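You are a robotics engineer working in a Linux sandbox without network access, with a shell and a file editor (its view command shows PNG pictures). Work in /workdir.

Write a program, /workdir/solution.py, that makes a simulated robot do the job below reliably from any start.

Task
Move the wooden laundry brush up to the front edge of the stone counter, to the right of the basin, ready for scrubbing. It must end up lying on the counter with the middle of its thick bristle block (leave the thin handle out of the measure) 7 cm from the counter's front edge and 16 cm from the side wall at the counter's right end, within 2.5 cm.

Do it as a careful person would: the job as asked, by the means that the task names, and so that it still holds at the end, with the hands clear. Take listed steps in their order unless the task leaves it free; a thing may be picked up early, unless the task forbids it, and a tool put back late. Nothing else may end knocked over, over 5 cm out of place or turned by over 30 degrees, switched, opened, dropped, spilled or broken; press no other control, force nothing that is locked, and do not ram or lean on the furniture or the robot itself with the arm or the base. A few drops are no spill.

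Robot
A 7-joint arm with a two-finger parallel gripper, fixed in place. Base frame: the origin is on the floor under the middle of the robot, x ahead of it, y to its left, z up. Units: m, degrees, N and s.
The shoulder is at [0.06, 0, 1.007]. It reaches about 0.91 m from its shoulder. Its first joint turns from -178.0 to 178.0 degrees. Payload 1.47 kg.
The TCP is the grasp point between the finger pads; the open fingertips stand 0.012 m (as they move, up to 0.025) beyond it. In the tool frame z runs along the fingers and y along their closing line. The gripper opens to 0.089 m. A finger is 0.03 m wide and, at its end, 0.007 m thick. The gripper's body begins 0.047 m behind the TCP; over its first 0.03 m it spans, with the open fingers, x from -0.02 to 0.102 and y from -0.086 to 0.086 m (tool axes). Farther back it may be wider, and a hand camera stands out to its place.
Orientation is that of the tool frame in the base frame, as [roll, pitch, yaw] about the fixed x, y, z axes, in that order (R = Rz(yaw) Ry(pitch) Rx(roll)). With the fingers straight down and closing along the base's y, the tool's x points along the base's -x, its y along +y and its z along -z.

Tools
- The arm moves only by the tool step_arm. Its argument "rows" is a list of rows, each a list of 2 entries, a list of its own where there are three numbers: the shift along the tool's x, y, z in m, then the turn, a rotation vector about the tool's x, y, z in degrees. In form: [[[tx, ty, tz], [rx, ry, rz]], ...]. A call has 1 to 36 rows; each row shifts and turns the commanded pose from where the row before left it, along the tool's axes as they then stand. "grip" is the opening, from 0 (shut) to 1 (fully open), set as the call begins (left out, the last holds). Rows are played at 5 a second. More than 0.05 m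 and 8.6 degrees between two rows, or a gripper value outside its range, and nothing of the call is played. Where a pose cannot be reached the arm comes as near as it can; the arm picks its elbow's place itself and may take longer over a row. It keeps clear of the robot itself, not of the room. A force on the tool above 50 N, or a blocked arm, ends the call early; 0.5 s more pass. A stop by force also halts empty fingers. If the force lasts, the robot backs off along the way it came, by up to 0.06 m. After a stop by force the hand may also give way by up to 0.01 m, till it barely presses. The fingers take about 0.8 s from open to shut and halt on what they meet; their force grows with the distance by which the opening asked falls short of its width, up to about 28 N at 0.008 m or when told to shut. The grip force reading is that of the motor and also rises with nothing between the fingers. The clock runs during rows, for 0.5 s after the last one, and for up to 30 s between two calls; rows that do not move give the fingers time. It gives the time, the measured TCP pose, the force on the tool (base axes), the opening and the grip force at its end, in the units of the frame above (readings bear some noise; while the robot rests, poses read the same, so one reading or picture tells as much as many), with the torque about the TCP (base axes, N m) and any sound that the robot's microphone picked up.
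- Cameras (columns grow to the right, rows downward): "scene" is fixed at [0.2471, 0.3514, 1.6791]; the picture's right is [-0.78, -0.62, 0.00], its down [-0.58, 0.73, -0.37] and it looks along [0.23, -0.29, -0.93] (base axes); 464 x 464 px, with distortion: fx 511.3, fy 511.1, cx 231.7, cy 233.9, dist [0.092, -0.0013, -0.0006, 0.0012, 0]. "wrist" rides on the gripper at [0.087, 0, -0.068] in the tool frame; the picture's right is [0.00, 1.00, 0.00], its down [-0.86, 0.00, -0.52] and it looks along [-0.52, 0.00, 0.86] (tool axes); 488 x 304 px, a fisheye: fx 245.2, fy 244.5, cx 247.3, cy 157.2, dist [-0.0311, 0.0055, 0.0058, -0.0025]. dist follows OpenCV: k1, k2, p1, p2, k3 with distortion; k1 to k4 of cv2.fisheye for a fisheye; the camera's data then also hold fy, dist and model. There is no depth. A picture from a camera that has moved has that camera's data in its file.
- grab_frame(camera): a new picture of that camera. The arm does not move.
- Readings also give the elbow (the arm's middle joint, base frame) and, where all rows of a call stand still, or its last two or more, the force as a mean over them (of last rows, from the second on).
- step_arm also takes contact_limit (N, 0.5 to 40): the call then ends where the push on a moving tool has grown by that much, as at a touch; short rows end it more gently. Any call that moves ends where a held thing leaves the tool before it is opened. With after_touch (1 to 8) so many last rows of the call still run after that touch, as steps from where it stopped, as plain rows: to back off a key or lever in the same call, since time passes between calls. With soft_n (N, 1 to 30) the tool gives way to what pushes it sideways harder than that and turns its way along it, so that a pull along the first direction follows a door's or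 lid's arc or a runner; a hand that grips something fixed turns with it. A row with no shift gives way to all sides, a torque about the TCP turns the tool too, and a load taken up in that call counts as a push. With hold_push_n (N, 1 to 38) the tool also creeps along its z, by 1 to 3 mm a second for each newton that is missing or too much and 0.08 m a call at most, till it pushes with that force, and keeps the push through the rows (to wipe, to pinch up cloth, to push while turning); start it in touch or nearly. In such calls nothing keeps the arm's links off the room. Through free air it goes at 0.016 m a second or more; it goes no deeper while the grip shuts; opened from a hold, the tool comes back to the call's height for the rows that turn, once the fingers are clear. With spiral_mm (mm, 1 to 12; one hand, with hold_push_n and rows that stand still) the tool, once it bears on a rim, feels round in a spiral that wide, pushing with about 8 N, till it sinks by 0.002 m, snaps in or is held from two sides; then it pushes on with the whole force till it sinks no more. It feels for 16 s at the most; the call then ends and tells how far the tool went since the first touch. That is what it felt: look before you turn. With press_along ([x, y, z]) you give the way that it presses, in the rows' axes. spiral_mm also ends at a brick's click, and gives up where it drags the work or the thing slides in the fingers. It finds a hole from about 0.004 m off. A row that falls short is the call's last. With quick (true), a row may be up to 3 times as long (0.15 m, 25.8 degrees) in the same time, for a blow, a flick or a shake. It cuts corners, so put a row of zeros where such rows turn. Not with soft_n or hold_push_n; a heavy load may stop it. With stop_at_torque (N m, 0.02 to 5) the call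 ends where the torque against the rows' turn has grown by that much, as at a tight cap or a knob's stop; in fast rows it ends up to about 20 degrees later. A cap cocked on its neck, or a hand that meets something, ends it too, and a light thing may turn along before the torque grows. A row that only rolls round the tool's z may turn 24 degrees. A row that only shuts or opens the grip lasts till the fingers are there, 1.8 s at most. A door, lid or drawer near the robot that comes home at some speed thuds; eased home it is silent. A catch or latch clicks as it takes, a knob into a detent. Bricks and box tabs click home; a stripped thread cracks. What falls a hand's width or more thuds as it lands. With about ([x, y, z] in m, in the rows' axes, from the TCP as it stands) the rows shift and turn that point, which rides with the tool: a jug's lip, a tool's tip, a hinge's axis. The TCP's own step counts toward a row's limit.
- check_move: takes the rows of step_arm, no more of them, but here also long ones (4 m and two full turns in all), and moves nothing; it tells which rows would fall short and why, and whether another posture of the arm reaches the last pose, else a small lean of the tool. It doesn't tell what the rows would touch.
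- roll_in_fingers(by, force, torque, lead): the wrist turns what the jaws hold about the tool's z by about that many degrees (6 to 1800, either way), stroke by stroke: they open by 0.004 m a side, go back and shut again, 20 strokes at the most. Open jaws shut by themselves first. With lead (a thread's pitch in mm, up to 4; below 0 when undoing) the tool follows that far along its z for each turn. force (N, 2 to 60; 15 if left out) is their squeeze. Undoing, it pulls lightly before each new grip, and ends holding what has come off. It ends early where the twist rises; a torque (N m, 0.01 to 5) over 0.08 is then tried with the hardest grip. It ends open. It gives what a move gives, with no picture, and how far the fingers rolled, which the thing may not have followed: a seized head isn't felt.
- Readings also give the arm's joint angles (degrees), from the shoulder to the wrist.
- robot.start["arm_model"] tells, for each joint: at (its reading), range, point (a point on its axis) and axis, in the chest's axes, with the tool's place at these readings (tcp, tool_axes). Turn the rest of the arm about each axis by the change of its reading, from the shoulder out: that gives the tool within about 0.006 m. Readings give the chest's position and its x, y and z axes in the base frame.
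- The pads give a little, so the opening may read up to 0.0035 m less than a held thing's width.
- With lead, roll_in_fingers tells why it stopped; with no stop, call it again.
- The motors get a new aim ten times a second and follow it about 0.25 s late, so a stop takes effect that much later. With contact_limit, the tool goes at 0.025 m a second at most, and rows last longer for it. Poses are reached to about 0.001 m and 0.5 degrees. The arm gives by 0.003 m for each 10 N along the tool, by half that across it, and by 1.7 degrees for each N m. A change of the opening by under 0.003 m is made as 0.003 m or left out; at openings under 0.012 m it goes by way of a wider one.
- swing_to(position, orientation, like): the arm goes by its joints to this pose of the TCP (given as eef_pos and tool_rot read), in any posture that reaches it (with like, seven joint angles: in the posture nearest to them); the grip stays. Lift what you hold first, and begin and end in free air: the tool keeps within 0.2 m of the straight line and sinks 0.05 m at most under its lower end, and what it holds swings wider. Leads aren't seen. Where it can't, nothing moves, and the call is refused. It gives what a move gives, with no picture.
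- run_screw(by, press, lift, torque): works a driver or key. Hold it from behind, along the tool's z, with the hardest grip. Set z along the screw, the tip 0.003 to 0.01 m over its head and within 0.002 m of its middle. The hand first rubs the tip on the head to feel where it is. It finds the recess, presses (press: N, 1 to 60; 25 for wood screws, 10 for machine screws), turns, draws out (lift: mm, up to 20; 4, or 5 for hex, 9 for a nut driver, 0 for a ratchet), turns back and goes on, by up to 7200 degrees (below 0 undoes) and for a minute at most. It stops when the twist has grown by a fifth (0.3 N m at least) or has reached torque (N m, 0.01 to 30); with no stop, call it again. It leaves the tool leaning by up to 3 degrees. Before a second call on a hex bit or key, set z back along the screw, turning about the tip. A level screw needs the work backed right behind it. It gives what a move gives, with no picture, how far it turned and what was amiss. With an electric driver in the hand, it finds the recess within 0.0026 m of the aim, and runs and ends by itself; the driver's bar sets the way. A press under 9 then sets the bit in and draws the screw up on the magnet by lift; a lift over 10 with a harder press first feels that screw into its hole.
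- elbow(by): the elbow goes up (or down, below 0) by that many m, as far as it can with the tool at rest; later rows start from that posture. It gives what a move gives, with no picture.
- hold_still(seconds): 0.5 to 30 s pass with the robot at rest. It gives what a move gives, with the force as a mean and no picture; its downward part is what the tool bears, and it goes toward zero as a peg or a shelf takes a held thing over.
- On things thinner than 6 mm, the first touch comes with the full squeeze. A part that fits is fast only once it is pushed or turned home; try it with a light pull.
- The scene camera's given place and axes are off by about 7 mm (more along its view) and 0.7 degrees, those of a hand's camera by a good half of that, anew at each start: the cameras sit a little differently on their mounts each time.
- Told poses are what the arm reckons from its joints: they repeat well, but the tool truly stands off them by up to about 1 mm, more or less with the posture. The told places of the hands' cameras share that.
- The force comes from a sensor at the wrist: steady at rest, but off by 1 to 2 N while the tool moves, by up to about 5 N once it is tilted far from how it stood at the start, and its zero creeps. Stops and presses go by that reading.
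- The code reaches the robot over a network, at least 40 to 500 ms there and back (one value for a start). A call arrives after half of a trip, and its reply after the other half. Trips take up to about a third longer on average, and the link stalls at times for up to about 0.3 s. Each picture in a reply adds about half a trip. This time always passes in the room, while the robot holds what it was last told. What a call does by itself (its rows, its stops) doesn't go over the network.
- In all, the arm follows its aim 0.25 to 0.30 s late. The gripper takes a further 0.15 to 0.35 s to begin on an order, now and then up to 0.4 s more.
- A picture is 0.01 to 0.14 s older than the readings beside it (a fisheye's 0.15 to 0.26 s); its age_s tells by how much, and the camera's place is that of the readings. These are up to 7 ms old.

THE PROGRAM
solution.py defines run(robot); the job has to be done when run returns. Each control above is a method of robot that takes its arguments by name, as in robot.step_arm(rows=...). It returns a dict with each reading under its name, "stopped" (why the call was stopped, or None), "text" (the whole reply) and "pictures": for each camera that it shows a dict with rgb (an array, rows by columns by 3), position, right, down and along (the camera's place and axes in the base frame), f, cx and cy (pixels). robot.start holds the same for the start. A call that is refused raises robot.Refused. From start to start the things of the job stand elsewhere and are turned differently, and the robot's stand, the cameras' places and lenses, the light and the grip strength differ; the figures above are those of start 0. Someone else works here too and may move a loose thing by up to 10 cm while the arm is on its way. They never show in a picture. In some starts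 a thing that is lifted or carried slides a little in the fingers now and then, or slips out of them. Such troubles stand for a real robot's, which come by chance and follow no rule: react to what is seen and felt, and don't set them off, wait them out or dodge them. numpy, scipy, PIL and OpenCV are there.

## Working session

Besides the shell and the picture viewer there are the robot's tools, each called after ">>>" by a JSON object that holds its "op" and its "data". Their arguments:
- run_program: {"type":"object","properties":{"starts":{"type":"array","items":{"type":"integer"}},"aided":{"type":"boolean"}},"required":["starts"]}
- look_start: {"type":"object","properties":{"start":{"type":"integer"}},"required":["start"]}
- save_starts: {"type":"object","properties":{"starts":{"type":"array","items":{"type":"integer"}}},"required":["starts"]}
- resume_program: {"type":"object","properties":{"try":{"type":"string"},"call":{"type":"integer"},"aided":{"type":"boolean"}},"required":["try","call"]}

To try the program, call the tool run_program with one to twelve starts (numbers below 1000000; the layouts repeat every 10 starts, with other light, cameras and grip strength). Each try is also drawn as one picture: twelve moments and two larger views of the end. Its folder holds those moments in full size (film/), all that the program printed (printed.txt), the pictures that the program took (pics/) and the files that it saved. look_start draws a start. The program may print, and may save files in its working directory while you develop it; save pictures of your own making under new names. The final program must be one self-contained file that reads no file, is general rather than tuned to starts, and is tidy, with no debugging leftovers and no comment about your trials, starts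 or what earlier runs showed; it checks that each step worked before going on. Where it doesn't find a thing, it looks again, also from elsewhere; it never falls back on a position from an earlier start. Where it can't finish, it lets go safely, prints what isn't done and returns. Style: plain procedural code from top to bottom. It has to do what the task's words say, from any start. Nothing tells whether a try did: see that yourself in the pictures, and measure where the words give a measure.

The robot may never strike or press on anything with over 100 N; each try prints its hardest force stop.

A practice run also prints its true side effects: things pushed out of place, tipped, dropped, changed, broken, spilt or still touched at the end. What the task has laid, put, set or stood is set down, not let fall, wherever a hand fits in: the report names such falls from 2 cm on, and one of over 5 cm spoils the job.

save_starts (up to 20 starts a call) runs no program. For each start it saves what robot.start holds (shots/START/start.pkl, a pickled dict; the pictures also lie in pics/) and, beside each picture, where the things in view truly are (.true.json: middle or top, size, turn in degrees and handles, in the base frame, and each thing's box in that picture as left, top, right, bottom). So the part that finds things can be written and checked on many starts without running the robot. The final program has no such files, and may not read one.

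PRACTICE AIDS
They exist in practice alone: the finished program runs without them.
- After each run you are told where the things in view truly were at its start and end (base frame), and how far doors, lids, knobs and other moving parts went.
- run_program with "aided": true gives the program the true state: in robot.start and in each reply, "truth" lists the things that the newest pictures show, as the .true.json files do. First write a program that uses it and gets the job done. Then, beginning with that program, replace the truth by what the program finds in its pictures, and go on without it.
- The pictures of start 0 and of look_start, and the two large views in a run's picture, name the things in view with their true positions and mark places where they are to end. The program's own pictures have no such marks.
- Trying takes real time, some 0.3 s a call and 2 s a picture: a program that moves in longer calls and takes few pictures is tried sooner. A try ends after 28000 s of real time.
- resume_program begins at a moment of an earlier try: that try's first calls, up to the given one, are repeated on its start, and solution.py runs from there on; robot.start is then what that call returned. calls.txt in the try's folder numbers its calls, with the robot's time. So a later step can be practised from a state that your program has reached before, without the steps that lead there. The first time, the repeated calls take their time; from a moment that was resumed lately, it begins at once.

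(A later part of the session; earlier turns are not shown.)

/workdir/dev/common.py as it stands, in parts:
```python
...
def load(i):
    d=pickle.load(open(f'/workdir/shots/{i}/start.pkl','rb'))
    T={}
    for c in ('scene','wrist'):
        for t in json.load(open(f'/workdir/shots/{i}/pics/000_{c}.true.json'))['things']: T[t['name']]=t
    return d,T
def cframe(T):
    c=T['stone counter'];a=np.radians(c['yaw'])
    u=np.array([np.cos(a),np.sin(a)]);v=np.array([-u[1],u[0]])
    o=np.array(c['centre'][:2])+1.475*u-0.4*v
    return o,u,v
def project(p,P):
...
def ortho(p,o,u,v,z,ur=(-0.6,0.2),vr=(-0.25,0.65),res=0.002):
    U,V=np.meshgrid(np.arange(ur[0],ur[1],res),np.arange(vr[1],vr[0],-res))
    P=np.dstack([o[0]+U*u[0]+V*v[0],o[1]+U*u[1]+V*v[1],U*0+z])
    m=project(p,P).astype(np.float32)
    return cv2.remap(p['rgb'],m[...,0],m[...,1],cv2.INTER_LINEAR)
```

>>> {"op": "run_program", "data": {"starts": [9,10,18], "aided": true}}

```text
start 9: the program ran to its end; ended at 10 s after 4 calls; force stops 0; side effects: none; picture: runs/007_start9/film.png
truly, at the start (base frame, m): wooden laundry brush middle [0.539, -0.241, 0.852], turned -80.0 degrees; stone counter middle [0.64, 1.025, 0.837], turned -90.0 degrees; detergent jug cap middle [0.327, 0.188, 1.076], turned -97.0 degrees; big detergent jug middle [0.323, 0.159, 0.952], turned -97.0 degrees; pink face wash bottle lid middle [0.672, -0.191, 0.955], turned to 118.0 degrees (shut 0.0, open 150.0); pink face wash bottle middle [0.655, -0.171, 0.888], turned -140.0 degrees; basin tap lever middle [0.685, 0.069, 0.941], turned to -0.0 degrees (shut 0.0, open 28.0); striped scarf middle [0.513, 0.03, 0.742], its own corners [[0.548, 0.098, 0.731], [0.523, 0.098, 0.748], [0.523, 0.103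, 0.701], [0.521, 0.103, 0.696]], 7% lying open; silicone face scrubber middle [0.365, -0.438, 1.309], turned 180.0 degrees; small wash bowl middle [0.505, 0.028, 0.747], turned -90.0 degrees; dosing cap middle [0.697, -0.033, 0.864], turned -90.0 degrees; toothbrush middle [0.702, -0.256, 0.929], turned -92.0 degrees; tooth glass middle [0.712, -0.152, 0.883], turned -90.0 degrees; spare key middle [0.475, -0.438, 1.291], turned 180.0 degrees; tooth glass middle [0.708, -0.235, 0.883], turned -90.0 degrees
truly, at the end (base frame, m): wooden laundry brush middle [0.539, -0.241, 0.852], turned -80.0 degrees; stone counter middle [0.64, 1.025, 0.837], turned -90.0 degrees; silicone face scrubber middle [0.365, -0.438, 1.309], turned 180.0 degrees; spare key middle [0.475, -0.438, 1.291], turned 180.0 degrees; comb middle [0.668, -0.305, 1.199], turned 15.0 degrees; pink face wash bottle lid middle [0.672, -0.191, 0.955], turned to 118.0 degrees (shut 0.0, open 150.0); big detergent jug middle [0.324, 0.159, 0.952], turned -97.0 degrees; pink face wash bottle middle [0.655, -0.171, 0.888], turned -140.0 degrees; dry shampoo nozzle middle [0.708, -0.364, 1.094], slid to -0.0 (shut 0.0, open 0.004); toothbrush middle [0.702, -0.256, 0.929], turned -92.0 degrees; dry shampoo can middle [0.708, -0.364, 0.96], turned 20.0 degrees; tooth glass middle [0.712, -0.152, 0.883], turned -90.0 degrees; tooth glass middle [0.708, -0.235, 0.883], turned -90.0 degrees
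truly, parts that move: pink face wash bottle lid turns from 0 (shut) to 150 (open) degrees: 118 at the start, 118 to 118 on the way, 118 at the end; basin tap lever turns from 0 (shut) to 28 (open) degrees: -0 at the start, -0 to -0 on the way, -0 at the end; dry shampoo nozzle slides from 0 (shut) to 4 (open) mm: -0 at the start, -0 to -0 on the way, -0 at the end
[ 0.369 -0.077  1.15 ] [0.3688, -0.0776, 1.1497] [-102.3, -56.6, 41.5, 109.5, 37.3, 113.9, 121.0] [0.1411, 0.2109, 1.2009] None []
[ 0.369 -0.17   1.15 ] [0.3694, -0.1698, 1.1501] [-112.3, -46.7, 46.9, 105.5, 33.8, 107.2, 115.2] [0.1669, 0.16, 1.234] None []
[-70.1, -26.4, 29.5, 108.0, 12.7, 95.2, 137.9] [0.0539, 0.093, 1.29] None
[ 0.36 -0.17  1.12] [0.3566, -0.17, 1.1363] [-130.8, -64.8, 43.3, 107.9, 46.6, 119.8, 175.6] [0.2501, 0.1651, 1.1662] stopped in row 12: the arm was blocked (upper arm on something outside); the commanded pose is now the measured one []

start 10: the program crashed; ended at 16 s after 19 calls; force stops 0; side effects: none; picture: runs/007_start10/film.png
truly, at the start (base frame, m): wooden laundry brush middle [0.57, 0.275, 0.852], turned -35.0 degrees; stone counter middle [-0.237, 1.283, 0.837], turned -45.0 degrees; tissue middle [0.526, 0.04, 1.344], its own corners [[0.573, 0.083, 1.294], [0.478, -0.003, 1.294], [0.483, -0.002, 1.393], [0.567, 0.083, 1.394]], 7% lying open
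truly, at the end (base frame, m): wooden laundry brush middle [0.57, 0.275, 0.852], turned -35.0 degrees; stone counter middle [-0.237, 1.283, 0.837], turned -45.0 degrees; tissue middle [0.526, 0.04, 1.344], its own corners [[0.573, 0.083, 1.294], [0.478, -0.003, 1.294], [0.483, -0.002, 1.393], [0.567, 0.083, 1.394]], 7% lying open; big detergent jug middle [0.151, 0.447, 0.952], turned -52.0 degrees; pink face wash bottle middle [0.583, 0.485, 0.888], turned -95.0 degrees; dry shampoo can middle [0.757, 0.386, 0.96], turned 65.0 degrees; small wash bowl middle [0.372, 0.483, 0.747], turned -45.0 degrees; striped scarf middle [0.376, 0.49, 0.742], its own corners [[0.353, 0.563, 0.731], [0.335, 0.546, 0.748], [0.332, 0.549, 0.701], [0.331, 0.547, 0.696]], 7% lying open
truly, parts that move: sliding bathroom door slides from 0 (shut) to 658 (open) mm: 658 at the start, 658 to 658 on the way, 658 at the end; pink face wash bottle lid turns from 0 (shut) to 150 (open) degrees: 118 at the start, 118 to 118 on the way, 118 at the end
1.1354] [-53.4, -45.2, 21.5, 122.6, 15.3, 100.2, 145.8] [-0.0281, 0.151, 1.248] None ["out of reach, approached as far as the arm can: row 1 (row 1: the arm would meet the robot's body; short by 0.023 m and 3.0 degrees)"]
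[0.467 0.325 1.   ] [0.3124, -0.0588, 1.1336] [-53.4, -45.5, 22.0, 122.9, 15.8, 100.0, 146.7] [-0.029, 0.1521, 1.2469] None ["out of reach, approached as far as the arm can: row 1 (row 1: the arm would meet the robot's body; short by 0.024 m and 2.0 degrees)"]
[0.502 0.176 1.03 ] [0.4686, 0.1357, 1.0479] [-122.0, -101.6, 29.6, 104.8, 87.0, 150.9, 175.3] [0.2389, 0.2377, 0.9931] None ['out of reach, approached as far as the arm can: row 10 (row 10: joint 7 at its end (1 is at the shoulder); short by 0.027 m and 4.0 degrees)']
[0.424 0.099 0.98 ] [0.4236, 0.0988, 0.9802] [-109.7, -109.3, 39.9, 123.8, 78.1, 141.9, 174.7] [0.189, 0.2609, 0.9479] None []
[0.552 0.288 0.982] [0.4333, 0.1133, 0.9806] [-120.2, -115.9, 30.1, 121.1, 86.2, 153.1, 175.4] [0.225, 0.2321, 0.9201] None ['out of reach, approached as far as the arm can: row 1 (row 1: joint 2, 7 at its end (1 is at the shoulder); short by 0.011 m and 0.0 degrees)']
[0.552 0.288 0.912] [0.4341, 0.1142, 0.9809] [-120.1, -115.8, 30.2, 120.9, 86.5, 153.1, 175.7] [0.225, 0.2321, 0.9201] None ['out of reach, approached as far as the arm can: row 1 (row 1: joint 2, 7 at its end (1 is at the shoulder); short by 0.027 m and 1.0 degrees)']
[0.552 0.288 0.86 ] [0.4349, 0.1149, 0.9808] [-120.1, -115.7, 30.3, 120.8, 86.7, 153.0, 175.4] [0.2251, 0.232, 0.9211] None ['out of reach, approached as far as the arm can: row 1 (row 1: joint 2, 7 at its end (1 is at the shoulder); short by 0.008 m and 0.0 degrees)']
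[0.552 0.288 0.875] [0.4351, 0.116, 0.9792] [-119.9, -115.8, 30.6, 120.8, 86.9, 153.0, 175.7] [0.224, 0.233, 0.92] None ['out of reach, approached as far as the arm can: row 1 (row 1: joint 2, 7 at its end (1 is at the shoulder); short by 0.009 m and 0.0 degrees)']
Traceback (most recent call last):
  File "solution.py", line 56, in run
    r = move(robot, r, g + 0.023 * z, down(by), step=0.01); shot("lifted"); print(r["grip_width"], r["mean force"])
                                                                                                   ~^^^^^^^^^^^^^^
KeyError: 'mean force'

start 18: the program ran to its end; ended at 25 s after 15 calls; force stops 0; side effects: none; picture: runs/007_start18/film.png
truly, at the start (base frame, m): wooden laundry brush middle [0.341, 0.566, 0.852], turned 10.0 degrees; stone counter middle [-1.025, 0.64, 0.837], turned 0.0 degrees; tissue middle [0.393, 0.3, 1.344], its own corners [[0.397, 0.364, 1.294], [0.391, 0.236, 1.294], [0.394, 0.24, 1.393], [0.392, 0.36, 1.394]], 7% lying open; silicone face scrubber middle [0.438, 0.365, 1.309], turned -90.0 degrees; spare key middle [0.438, 0.475, 1.291], turned -90.0 degrees; sliding bathroom door middle [0.646, 0.43, 1.034], slid to 0.658 (shut 0.0, open 0.658)
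truly, at the end (base frame, m): wooden laundry brush middle [0.276, 0.63, 0.852], turned 13.0 degrees; stone counter middle [-1.025, 0.64, 0.837], turned 0.0 degrees; dry shampoo can middle [0.321, 0.708, 0.96], turned 110.0 degrees; toothbrush middle [0.213, 0.702, 0.929], turned -2.0 degrees; pink face wash bottle lid middle [0.148, 0.672, 0.955], turned to 118.0 degrees (shut 0.0, open 150.0); tooth glass middle [0.192, 0.708, 0.883], turned 0.0 degrees; pink face wash bottle middle [0.128, 0.655, 0.888], turned -50.0 degrees; tooth glass middle [0.109, 0.712, 0.883], turned 0.0 degrees; comb middle [0.305, 0.668, 1.199], turned 105.0 degrees; dosing cap middle [-0.01, 0.697, 0.864], turned 0.0 degrees; striped scarf middle [-0.03, 0.513, 0.742], its own corners [[-0.098, 0.548, 0.731], [-0.098, 0.523, 0.748], [-0.103, 0.523, 0.701], [-0.103, 0.52, 0.696]], 7% lying open; small wash bowl middle [-0.028, 0.505, 0.747], turned 0.0 degrees; spare key middle [0.438, 0.475, 1.291], turned -90.0 degrees; silicone face scrubber middle [0.438, 0.365, 1.309], turned -90.0 degrees
truly, parts that move: sliding bathroom door slides from 0 (shut) to 658 (open) mm: 658 at the start, 658 to 658 on the way, 658 at the end; pink face wash bottle lid turns from 0 (shut) to 150 (open) degrees: 118 at the start, 118 to 118 on the way, 118 at the end; dry shampoo nozzle slides from 0 (shut) to 4 (open) mm: -0 at the start, -0 to -0 on the way, -0 at the end; basin tap lever turns from 0 (shut) to 28 (open) degrees: -0 at the start, -0 to -0 on the way, -0 at the end
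[0.17  0.144 1.082] [0.1694, 0.144, 1.0819] [66.7, -59.3, -6.6, 140.5, -5.7, 98.7, -117.6] [-0.0241, -0.2091, 1.2011] None []
[66.7, -59.3, -6.6, 140.5, -5.7, 98.7, -117.6] [-0.0241, -0.2091, 1.2011] None
[0.17 0.36 1.12] [0.1702, 0.3604, 1.1204] [70.1, -18.6, 2.3, 110.6, 0.8, 88.1, -107.7] [0.0431, -0.041, 1.3008] None []
[0.15 0.46 1.  ] [0.1493, 0.4599, 1.0] [71.5, -1.3, 7.4, 112.9, 0.2, 68.4, -101.1] [0.0679, 0.0449, 1.3011] None []
[0.28 0.38 1.03] [0.2806, 0.3796, 1.0301] [61.8, -7.6, -1.8, 114.9, -0.2, 72.8, -119.9] [0.0679, 0.0109, 1.3039] None []
[0.28 0.27 0.98] [0.2796, 0.2707, 0.9794] [61.5, -24.4, -9.4, 138.2, -4.2, 66.0, -125.3] [0.0318, -0.0689, 1.295] None []
[0.319 0.562 0.982] [0.3199, 0.5619, 0.9839] [67.8, 29.6, -3.7, 74.1, 1.8, 75.9, -125.6] [0.1349, 0.175, 1.2361] None []
[0.319 0.562 0.912] [0.3194, 0.5617, 0.9119] [67.2, 31.6, -2.5, 82.7, 1.3, 65.6, -125.8] [0.139, 0.182, 1.2289] None []
[0.255 0.625 0.982] [0.2947, 0.5708, 0.9372] [68.8, 30.8, -1.4, 79.6, 0.5, 70.0, -123.7] [0.132, 0.182, 1.2321] stopped in row 3: the arm was blocked (hand on something outside); the commanded pose is now the measured one []
```

```bash
cd /workdir; python3 -c "
import sys;sys.path.insert(0,'dev')
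from common import *
for run in ('006_start2','006_start6'):
  L=pickle.load(open(f'runs/{run}/log.pkl','rb'))
  for n,r in L:
    b=[t for t in r['truth'] if t['name']=='wooden laundry brush']
    print(n,r.get('eef_pos'),b and (b[0]['centre'],b[0]['yaw'],b[0]['tilt'],b[0]['foot_top_z']))
L=pickle.load(open(f'runs/006_start2/log.pkl','rb'))
print(L[1][1].keys())
ims=[]
for n,r in L[1:]:
    if 'wrist' in r['pictures']:
        im=r['pictures']['wrist']['rgb'][:,:,::-1].copy();cv2.putText(im,n,(5,20),0,0.7,(0,0,255),2);ims.append(im)
ims=(ims+[ims[0]*0]*12)[:12]
cv2.imwrite('dev/a.png',np.vstack([np.hstack(ims[i:i+3]) for i in range(0,12,3)]))
ims=[]
for i in (1,4,8,7):
    d,T=load(i);o,u,v=cframe(T)
    im=ortho(d['pictures']['scene'],o,u,v,1.195,(-0.5,0.1),(0.2,0.6),0.001)[:,:,::-1].copy()
    for y in (0.35,0.40,0.45): cv2.line(im,(0,int((0.6-y)*1000)),(30,int((0.6-y)*1000)),(0,0,255))
    ims.append(im[:400,:600])
cv2.imwrite('dev/b.png',np.vstack([np.hstack(ims[:2]),np.hstack(ims[2:])]))
"
```

```text
start [0.3288, 0.4209, 1.14] ([0.678, 0.155, 0.852], -35.0, 0, [0.835, 0.869])
view0 None ([0.678, 0.155, 0.852], -35.0, 0, [0.835, 0.869])
view1 None ([0.678, 0.155, 0.852], -35.0, 0, [0.835, 0.869])
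view2 None ([0.678, 0.155, 0.852], -35.0, 0, [0.835, 0.869])
view3 None ([0.678, 0.155, 0.852], -35.0, 0, [0.835, 0.869])
high None ([0.678, 0.155, 0.852], -35.0, 0, [0.835, 0.869])
low None ([0.728, 0.171, 0.852], -34.0, 0, [0.835, 0.869])
high None ([0.728, 0.171, 0.852], -34.0, 0, [0.835, 0.869])
low None ([0.728, 0.171, 0.852], -34.0, 0, [0.835, 0.869])
around None ([0.728, 0.171, 0.852], -34.0, 0, [0.835, 0.869])
lifted None ([0.727, 0.171, 0.867], -34.0, 0, [0.85, 0.884])
carried None ([0.545, 0.035, 0.852], -45.0, 0, [0.835, 0.869])
end None ([0.545, 0.035, 0.852], -45.0, 0, [0.835, 0.869])
endscene None ([0.545, 0.035, 0.852], -45.0, 0, [0.835, 0.869])
start [0.1922, 0.4126, 1.116] ([0.292, 0.571, 0.852], 10.0, 0, [0.835, 0.869])
view0 None ([0.292, 0.571, 0.852], 10.0, 0, [0.835, 0.869])
view1 None ([0.292, 0.571, 0.852], 10.0, 0, [0.835, 0.869])
view2 None ([0.292, 0.571, 0.852], 10.0, 0, [0.835, 0.869])
view3 None ([0.292, 0.571, 0.852], 10.0, 0, [0.835, 0.869])
high None ([0.292, 0.571, 0.852], 10.0, 0, [0.835, 0.869])
low None ([0.292, 0.571, 0.852], 10.0, 0, [0.835, 0.869])
around None ([0.292, 0.571, 0.852], 10.0, 0, [0.835, 0.869])
lifted None ([0.291, 0.571, 0.865], 10.0, 0, [0.848, 0.882])
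carried None ([0.311, 0.31, 0.867], 0.0, 0, [0.85, 0.884])
end None ([0.312, 0.31, 0.852], 0.0, 0, [0.835, 0.869])
endscene None ([0.312, 0.31, 0.852], 0.0, 0, [0.835, 0.869])
dict_keys(['stopped', 'text', 'taken', 'truth', 'pictures'])
```

View /workdir/dev/a.png

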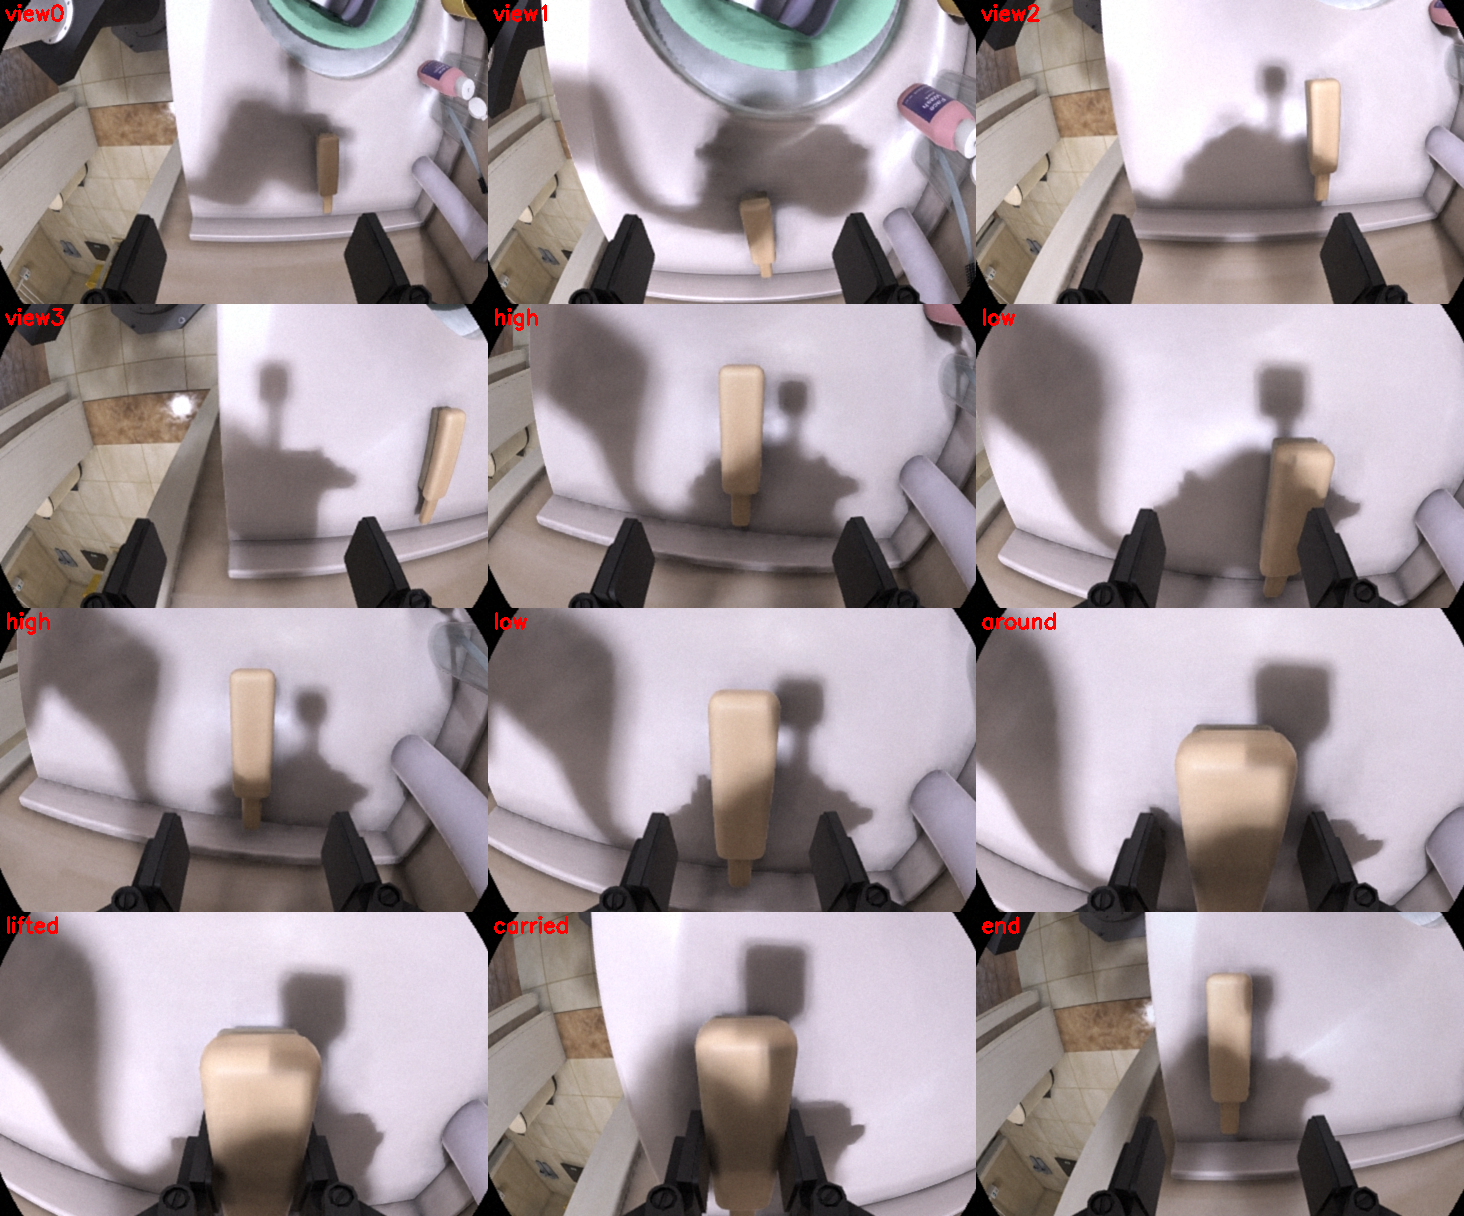

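View /workdir/dev/b.png

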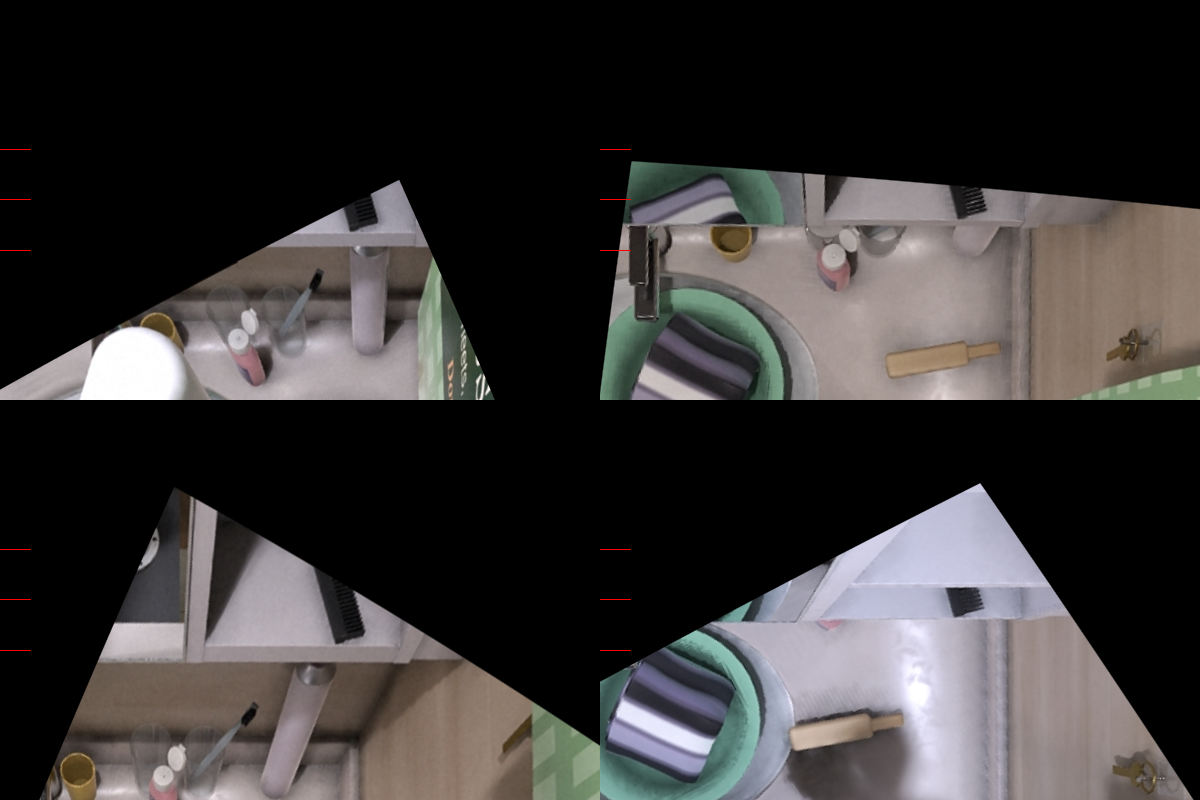

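```bash
cd /workdir; cat > dev/t1.py <<'E'
import sys;sys.path.insert(0,'dev')
from common import *
def tan(rgb):
    f=cv2.GaussianBlur(rgb.astype(np.float32),(0,0),0.8)+12
    return np.log(np.minimum(f[...,0],f[...,1])/f[...,2])
def vis(t): 
    return cv2.applyColorMap(np.clip((t+0.15)/0.6*255,0,255).astype(np.uint8),cv2.COLORMAP_TURBO)
rows=[]
for run in ('006_start2','006_start6','006_start7'):
    L=pickle.load(open(f'runs/{run}/log.pkl','rb'))
    D=dict(L)
    rows.append(np.hstack([vis(tan(D[n]['pictures']['wrist']['rgb'])) for n in ('view0','view3','high')]))
S=np.hstack([cv2.resize(vis(tan(load(i)[0]['pictures']['scene']['rgb'])),(366,366)) for i in (1,5,7,9)])
cv2.imwrite('dev/a.png',np.vstack(rows+[S]))
ims=[]
for run in ('006_start2','006_start6','006_start7'):
    L=pickle.load(open(f'runs/{run}/log.pkl','rb'));D=dict(L)
    r=D['high'];b=[t for t in r['truth'] if t['name']=='wooden laundry brush'][0]
    a=np.radians(b['yaw']);u=np.array([np.cos(a),np.sin(a)]);v=np.array([-u[1],u[0]])
    im=ortho(r['pictures']['wrist'],np.array(b['centre'][:2]),u,v,0.865,(-0.1,0.1),(-0.035,0.035),0.0004)[:175,:500,::-1].copy()
    for x in range(-80,81,20): cv2.line(im,(250+int(x*2.5),0),(250+int(x*2.5),20),(0,0,255))
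    r=D['view3'];b=[t for t in r['truth'] if t['name']=='wooden laundry brush'][0]
    a=np.radians(b['yaw']);u=np.array([np.cos(a),np.sin(a),0]);v=np.array([-u[1],u[0],0])
    U,Z=np.meshgrid(np.arange(-0.1,0.1,0.0004)[:500],np.arange(0.035,-0.035,-0.0004)[:175])
    P=np.array(b['centre'])+U[...,None]*u-0.017*v+Z[...,None]*np.array([0,0,1])
    m=project(r['pictures']['wrist'],P).astype(np.float32)
    s=cv2.remap(r['pictures']['wrist']['rgb'],m[...,0],m[...,1],cv2.INTER_CUBIC)[:,:,::-1].copy()
    for z in (-17,0,17): cv2.line(s,(0,87-int(z*2.5)),(30,87-int(z*2.5)),(0,0,255))
    ims.append(np.hstack([im,s]))
cv2.imwrite('dev/b.png',np.vstack(ims))
E
python3 dev/t1.py
```

```text
(no output)
```

View /workdir/dev/a.png

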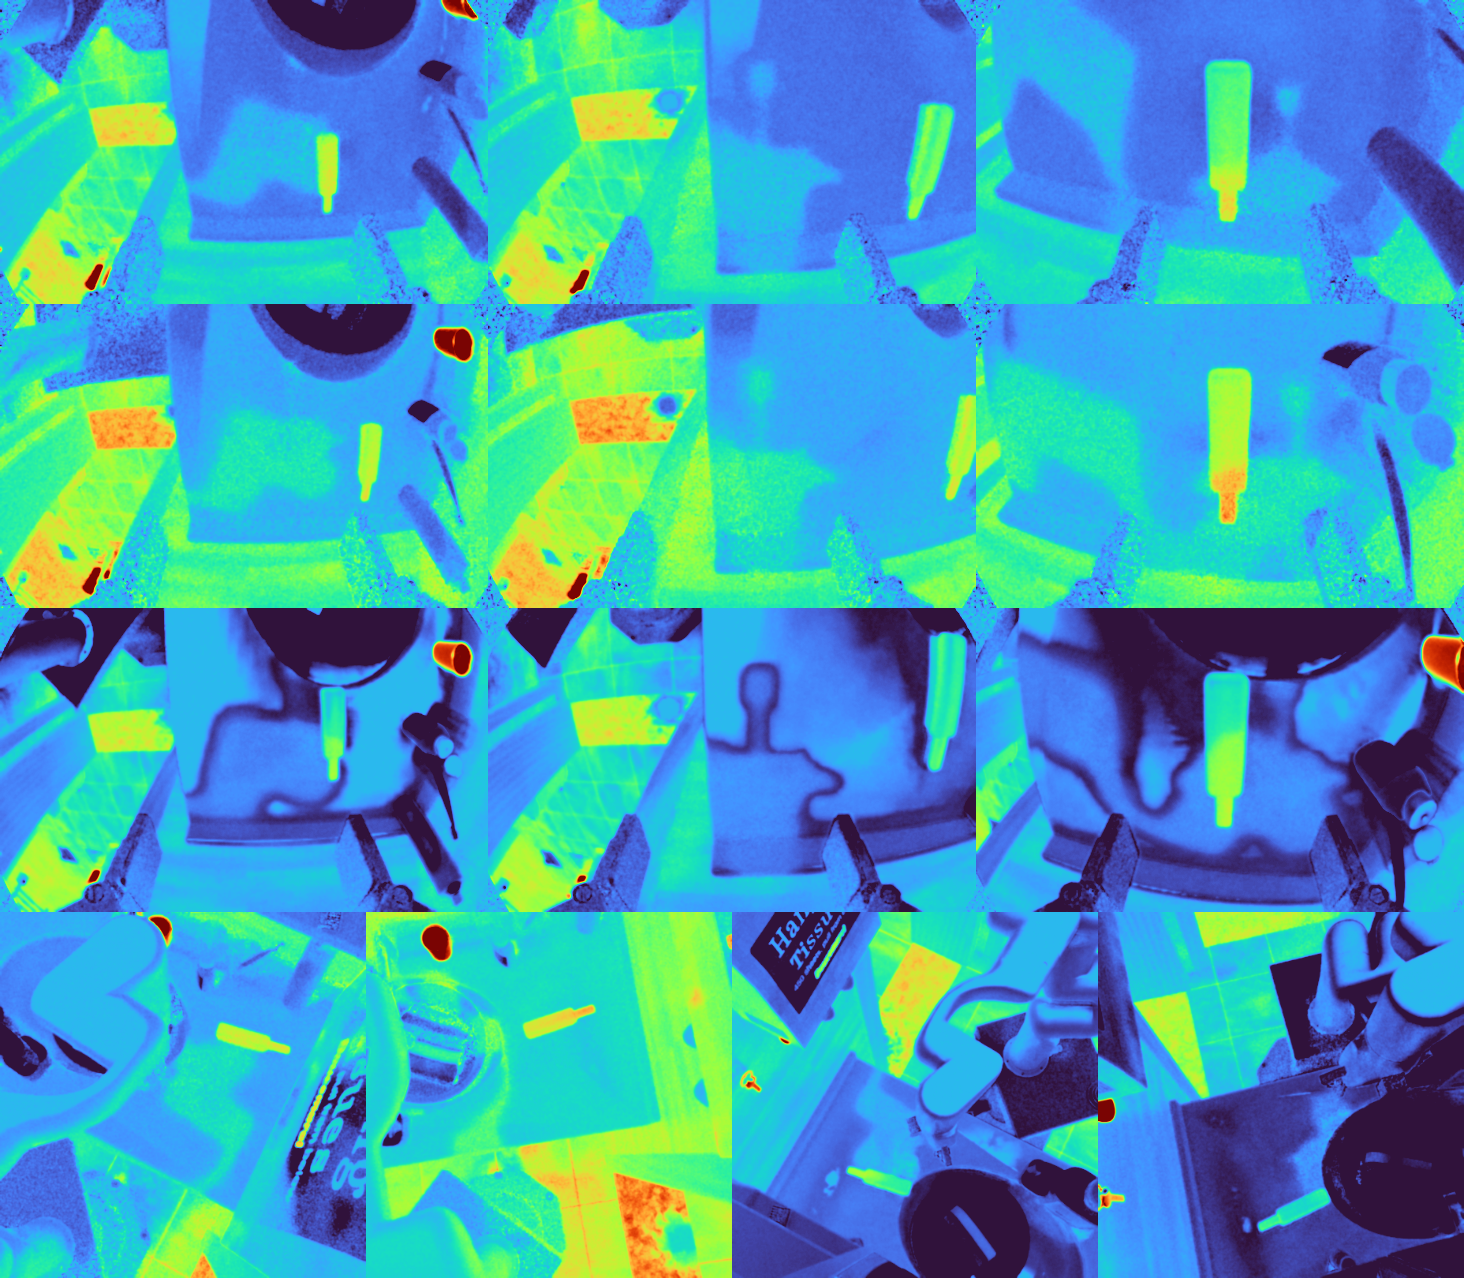

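View /workdir/dev/b.png

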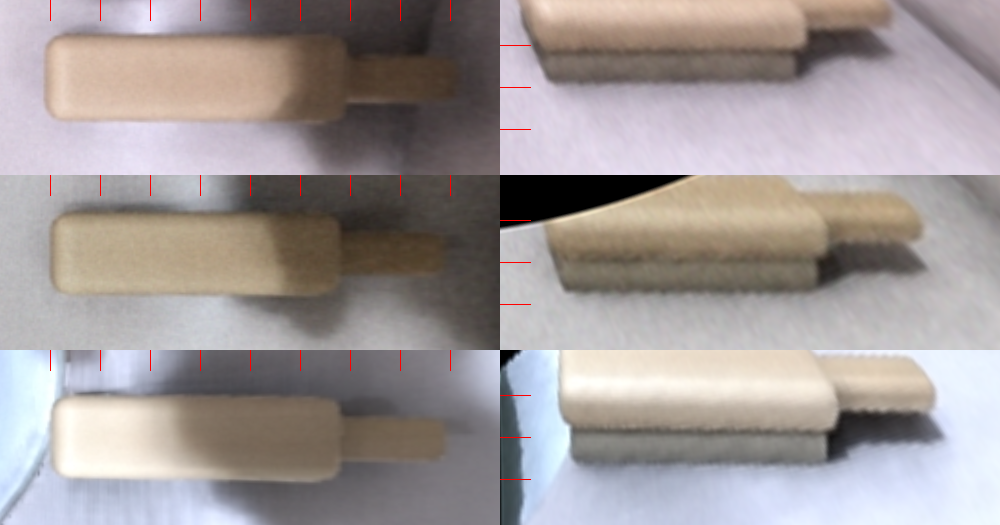

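```bash
cd /workdir; cat > solution.py <<'E'
import pickle
import numpy as np
from scipy.spatial.transform import Rotation

UP = np.array([0.0, 0.0, 1.0])
SHOULDER = np.array([0.06, 0.0, 0.0])
STILL = [[0, 0, 0], [0, 0, 0]]
LOG = []
T = {}

def unit(a):
    return np.array([np.cos(a), np.sin(a), 0.0])

def wrap(a):
    return (a + np.pi) % (2 * np.pi) - np.pi

def hand(heading, pitch=0.0, roll=0.0):
    return Rotation.from_euler("xyz", [roll, pitch, heading]) * Rotation.from_euler("y", np.pi)

def pose(now):
    return np.array(now["eef_pos"]), Rotation.from_euler("xyz", now["tool_rot"], degrees=True)

def heading_of(now):
    x = pose(now)[1].apply([-1, 0, 0])
    return np.arctan2(x[1], x[0])

def polar(p):
    d = p - SHOULDER
    return np.hypot(d[0], d[1]), np.arctan2(d[1], d[0])

def move(robot, now, path, step=0.03, **options):
    p0, r0 = pose(now)
    rows = []
    for p1, r1 in path:
        turn = (r0.inv() * r1).as_rotvec()
        n = int(max(1, np.ceil(np.linalg.norm(p1 - p0) / step), np.ceil(np.degrees(np.linalg.norm(turn)) / 8)))
        for i in range(n):
            axes = r0 * Rotation.from_rotvec(turn * i / n)
            rows.append([axes.inv().apply((p1 - p0) / n).tolist(), np.degrees(turn / n).tolist()])
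        p0, r0 = p1, r1
    rows += [STILL, STILL]
    for i in range(0, len(rows), 36):
        now.update(robot.step_arm(rows=rows[i:i + 36], **options))
        if now["stopped"]:
            break
    ok = not now["stopped"] and np.linalg.norm(pose(now)[0] - p0) < 0.006
    if not ok: print("short", np.round(p0, 3), now["eef_pos"], now["joint angles"], (now["stopped"] or "")[:70], [l for l in now["text"].split("\n") if "reach" in l])
    return ok

def roll(robot, now, by):
    p, h = pose(now)[0], heading_of(now)
    return move(robot, now, [(p, hand(h + by * k / 3)) for k in (1, 2, 3)])

def twist(now):
    j7 = np.radians(now["joint angles"][6])
    return j7 + wrap(polar(pose(now)[0])[1] - heading_of(now) - np.pi - j7)

def elbow(robot, now):
    now.update(robot.elbow(by=0.2))
    print("elbow", now["joint angles"], now["elbow"], now["stopped"])

def transit(robot, now, view, heading):
    p, rot = pose(now)
    r0, b0 = polar(p)
    r1, b1 = polar(view)
    if b0 < b1 - np.radians(15):
        move(robot, now, [(SHOULDER + min(r0, 0.27) * unit(b0) + 1.07 * UP, rot)])
    elif b0 > b1:
        move(robot, now, [(np.array([p[0], p[1], 1.145]), rot)])
    t = twist(now)
    if abs(t) > np.radians(125):
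        roll(robot, now, t - np.sign(t) * np.radians(120))
    elbow(robot, now)
    p, h = pose(now)[0], heading_of(now)
    r0, b0 = polar(p)
    path = []
    for s in np.linspace(0, 1, 7)[1:]:
        path.append((SHOULDER + (r0 + (r1 - r0) * s ** 2) * unit(b0 + (b1 - b0) * s) + (p[2] + (view[2] - p[2]) * s ** 3) * UP, hand(h + (b1 - b0) * s)))
    move(robot, now, path)
    roll(robot, now, twist(now) - wrap(b1 - heading - np.pi))
    elbow(robot, now)

def shot(robot, name, cam="wrist"):
    s = robot.grab_frame(camera=cam); LOG.append((name, s))
    for t in s["truth"]: T[t["name"]] = t

def brush():
    b = T["wooden laundry brush"]; a = np.radians(b["yaw"])
    return np.array([*b["centre"][:2], 0.835]) - 0.021 * unit(a), a

def run(robot):
    now = dict(robot.start)
    T.update({t["name"]: t for t in now["truth"]})
    LOG.append(("start", robot.start))
    c = T["stone counter"]; a = np.radians(c["yaw"])
    u, v = unit(a), unit(a + np.pi / 2)
    o = np.array([*c["centre"][:2], 0.835]) + 1.475 * u - 0.4 * v
    P = lambda x, y, h: o + x * u + y * v + h * UP
    r, b = polar(brush()[0])
    transit(robot, now, SHOULDER + (r - 0.17) * unit(b + np.radians(8)) + 1.10 * UP, b - np.radians(68))
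    shot(robot, "A")
    move(robot, now, [(P(-0.20, 0.03, 0.22), hand(a))]); shot(robot, "B")
    move(robot, now, [(P(-0.23, 0.18, 0.11), hand(a, np.radians(-12)))]); shot(robot, "C")
    for attempt in range(4):
        m, by = brush()
        lean = np.clip(((m - o) @ v - 0.30) / 0.29, 0, np.radians(24))
        pitch, rl = -lean * (v @ unit(by)), lean * (v @ unit(by + np.pi / 2))
        rot = hand(by, pitch, rl); axis = rot.apply([0, 0, -1])
        g = m + 0.02 * UP + (0.009 + 0.015 * abs(rl)) / axis[2] * axis
        print("lean", np.degrees(lean), "at", (m - o) @ u, (m - o) @ v)
        move(robot, now, [(g + 0.075 * axis, rot)], grip=0.73); shot(robot, "low")
        if np.linalg.norm(brush()[0] - m) > 0.004: continue
        move(robot, now, [(g, rot)], step=0.005, contact_limit=6); shot(robot, "around")
        if np.linalg.norm(brush()[0] - m) < 0.004: break
        move(robot, now, [(g + 0.075 * axis, rot)])
    now.update(robot.step_arm(rows=[STILL], grip=0)); print(now["grip_width"], now["ft_force"])
    move(robot, now, [(g + 0.012 * UP, rot)], step=0.006); shot(robot, "lifted")
    goal = P(-0.16, 0.07, 0.029)
    move(robot, now, [(goal + 0.014 * UP, hand(a, pitch))], step=0.02); shot(robot, "carried"); print(now["grip_width"], T["wooden laundry brush"])
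    move(robot, now, [(goal - 0.008 * UP, hand(a, pitch))], step=0.003, contact_limit=6)
    now.update(robot.step_arm(rows=[STILL], grip=0.73))
    move(robot, now, [(goal + 0.13 * UP, hand(a))], step=0.02); shot(robot, "end")
    m = brush()[0]; print("END", (m - o) @ u, (m - o) @ v)
    pickle.dump(LOG, open("log.pkl", "wb"))
E
```

```text
(no output)
```

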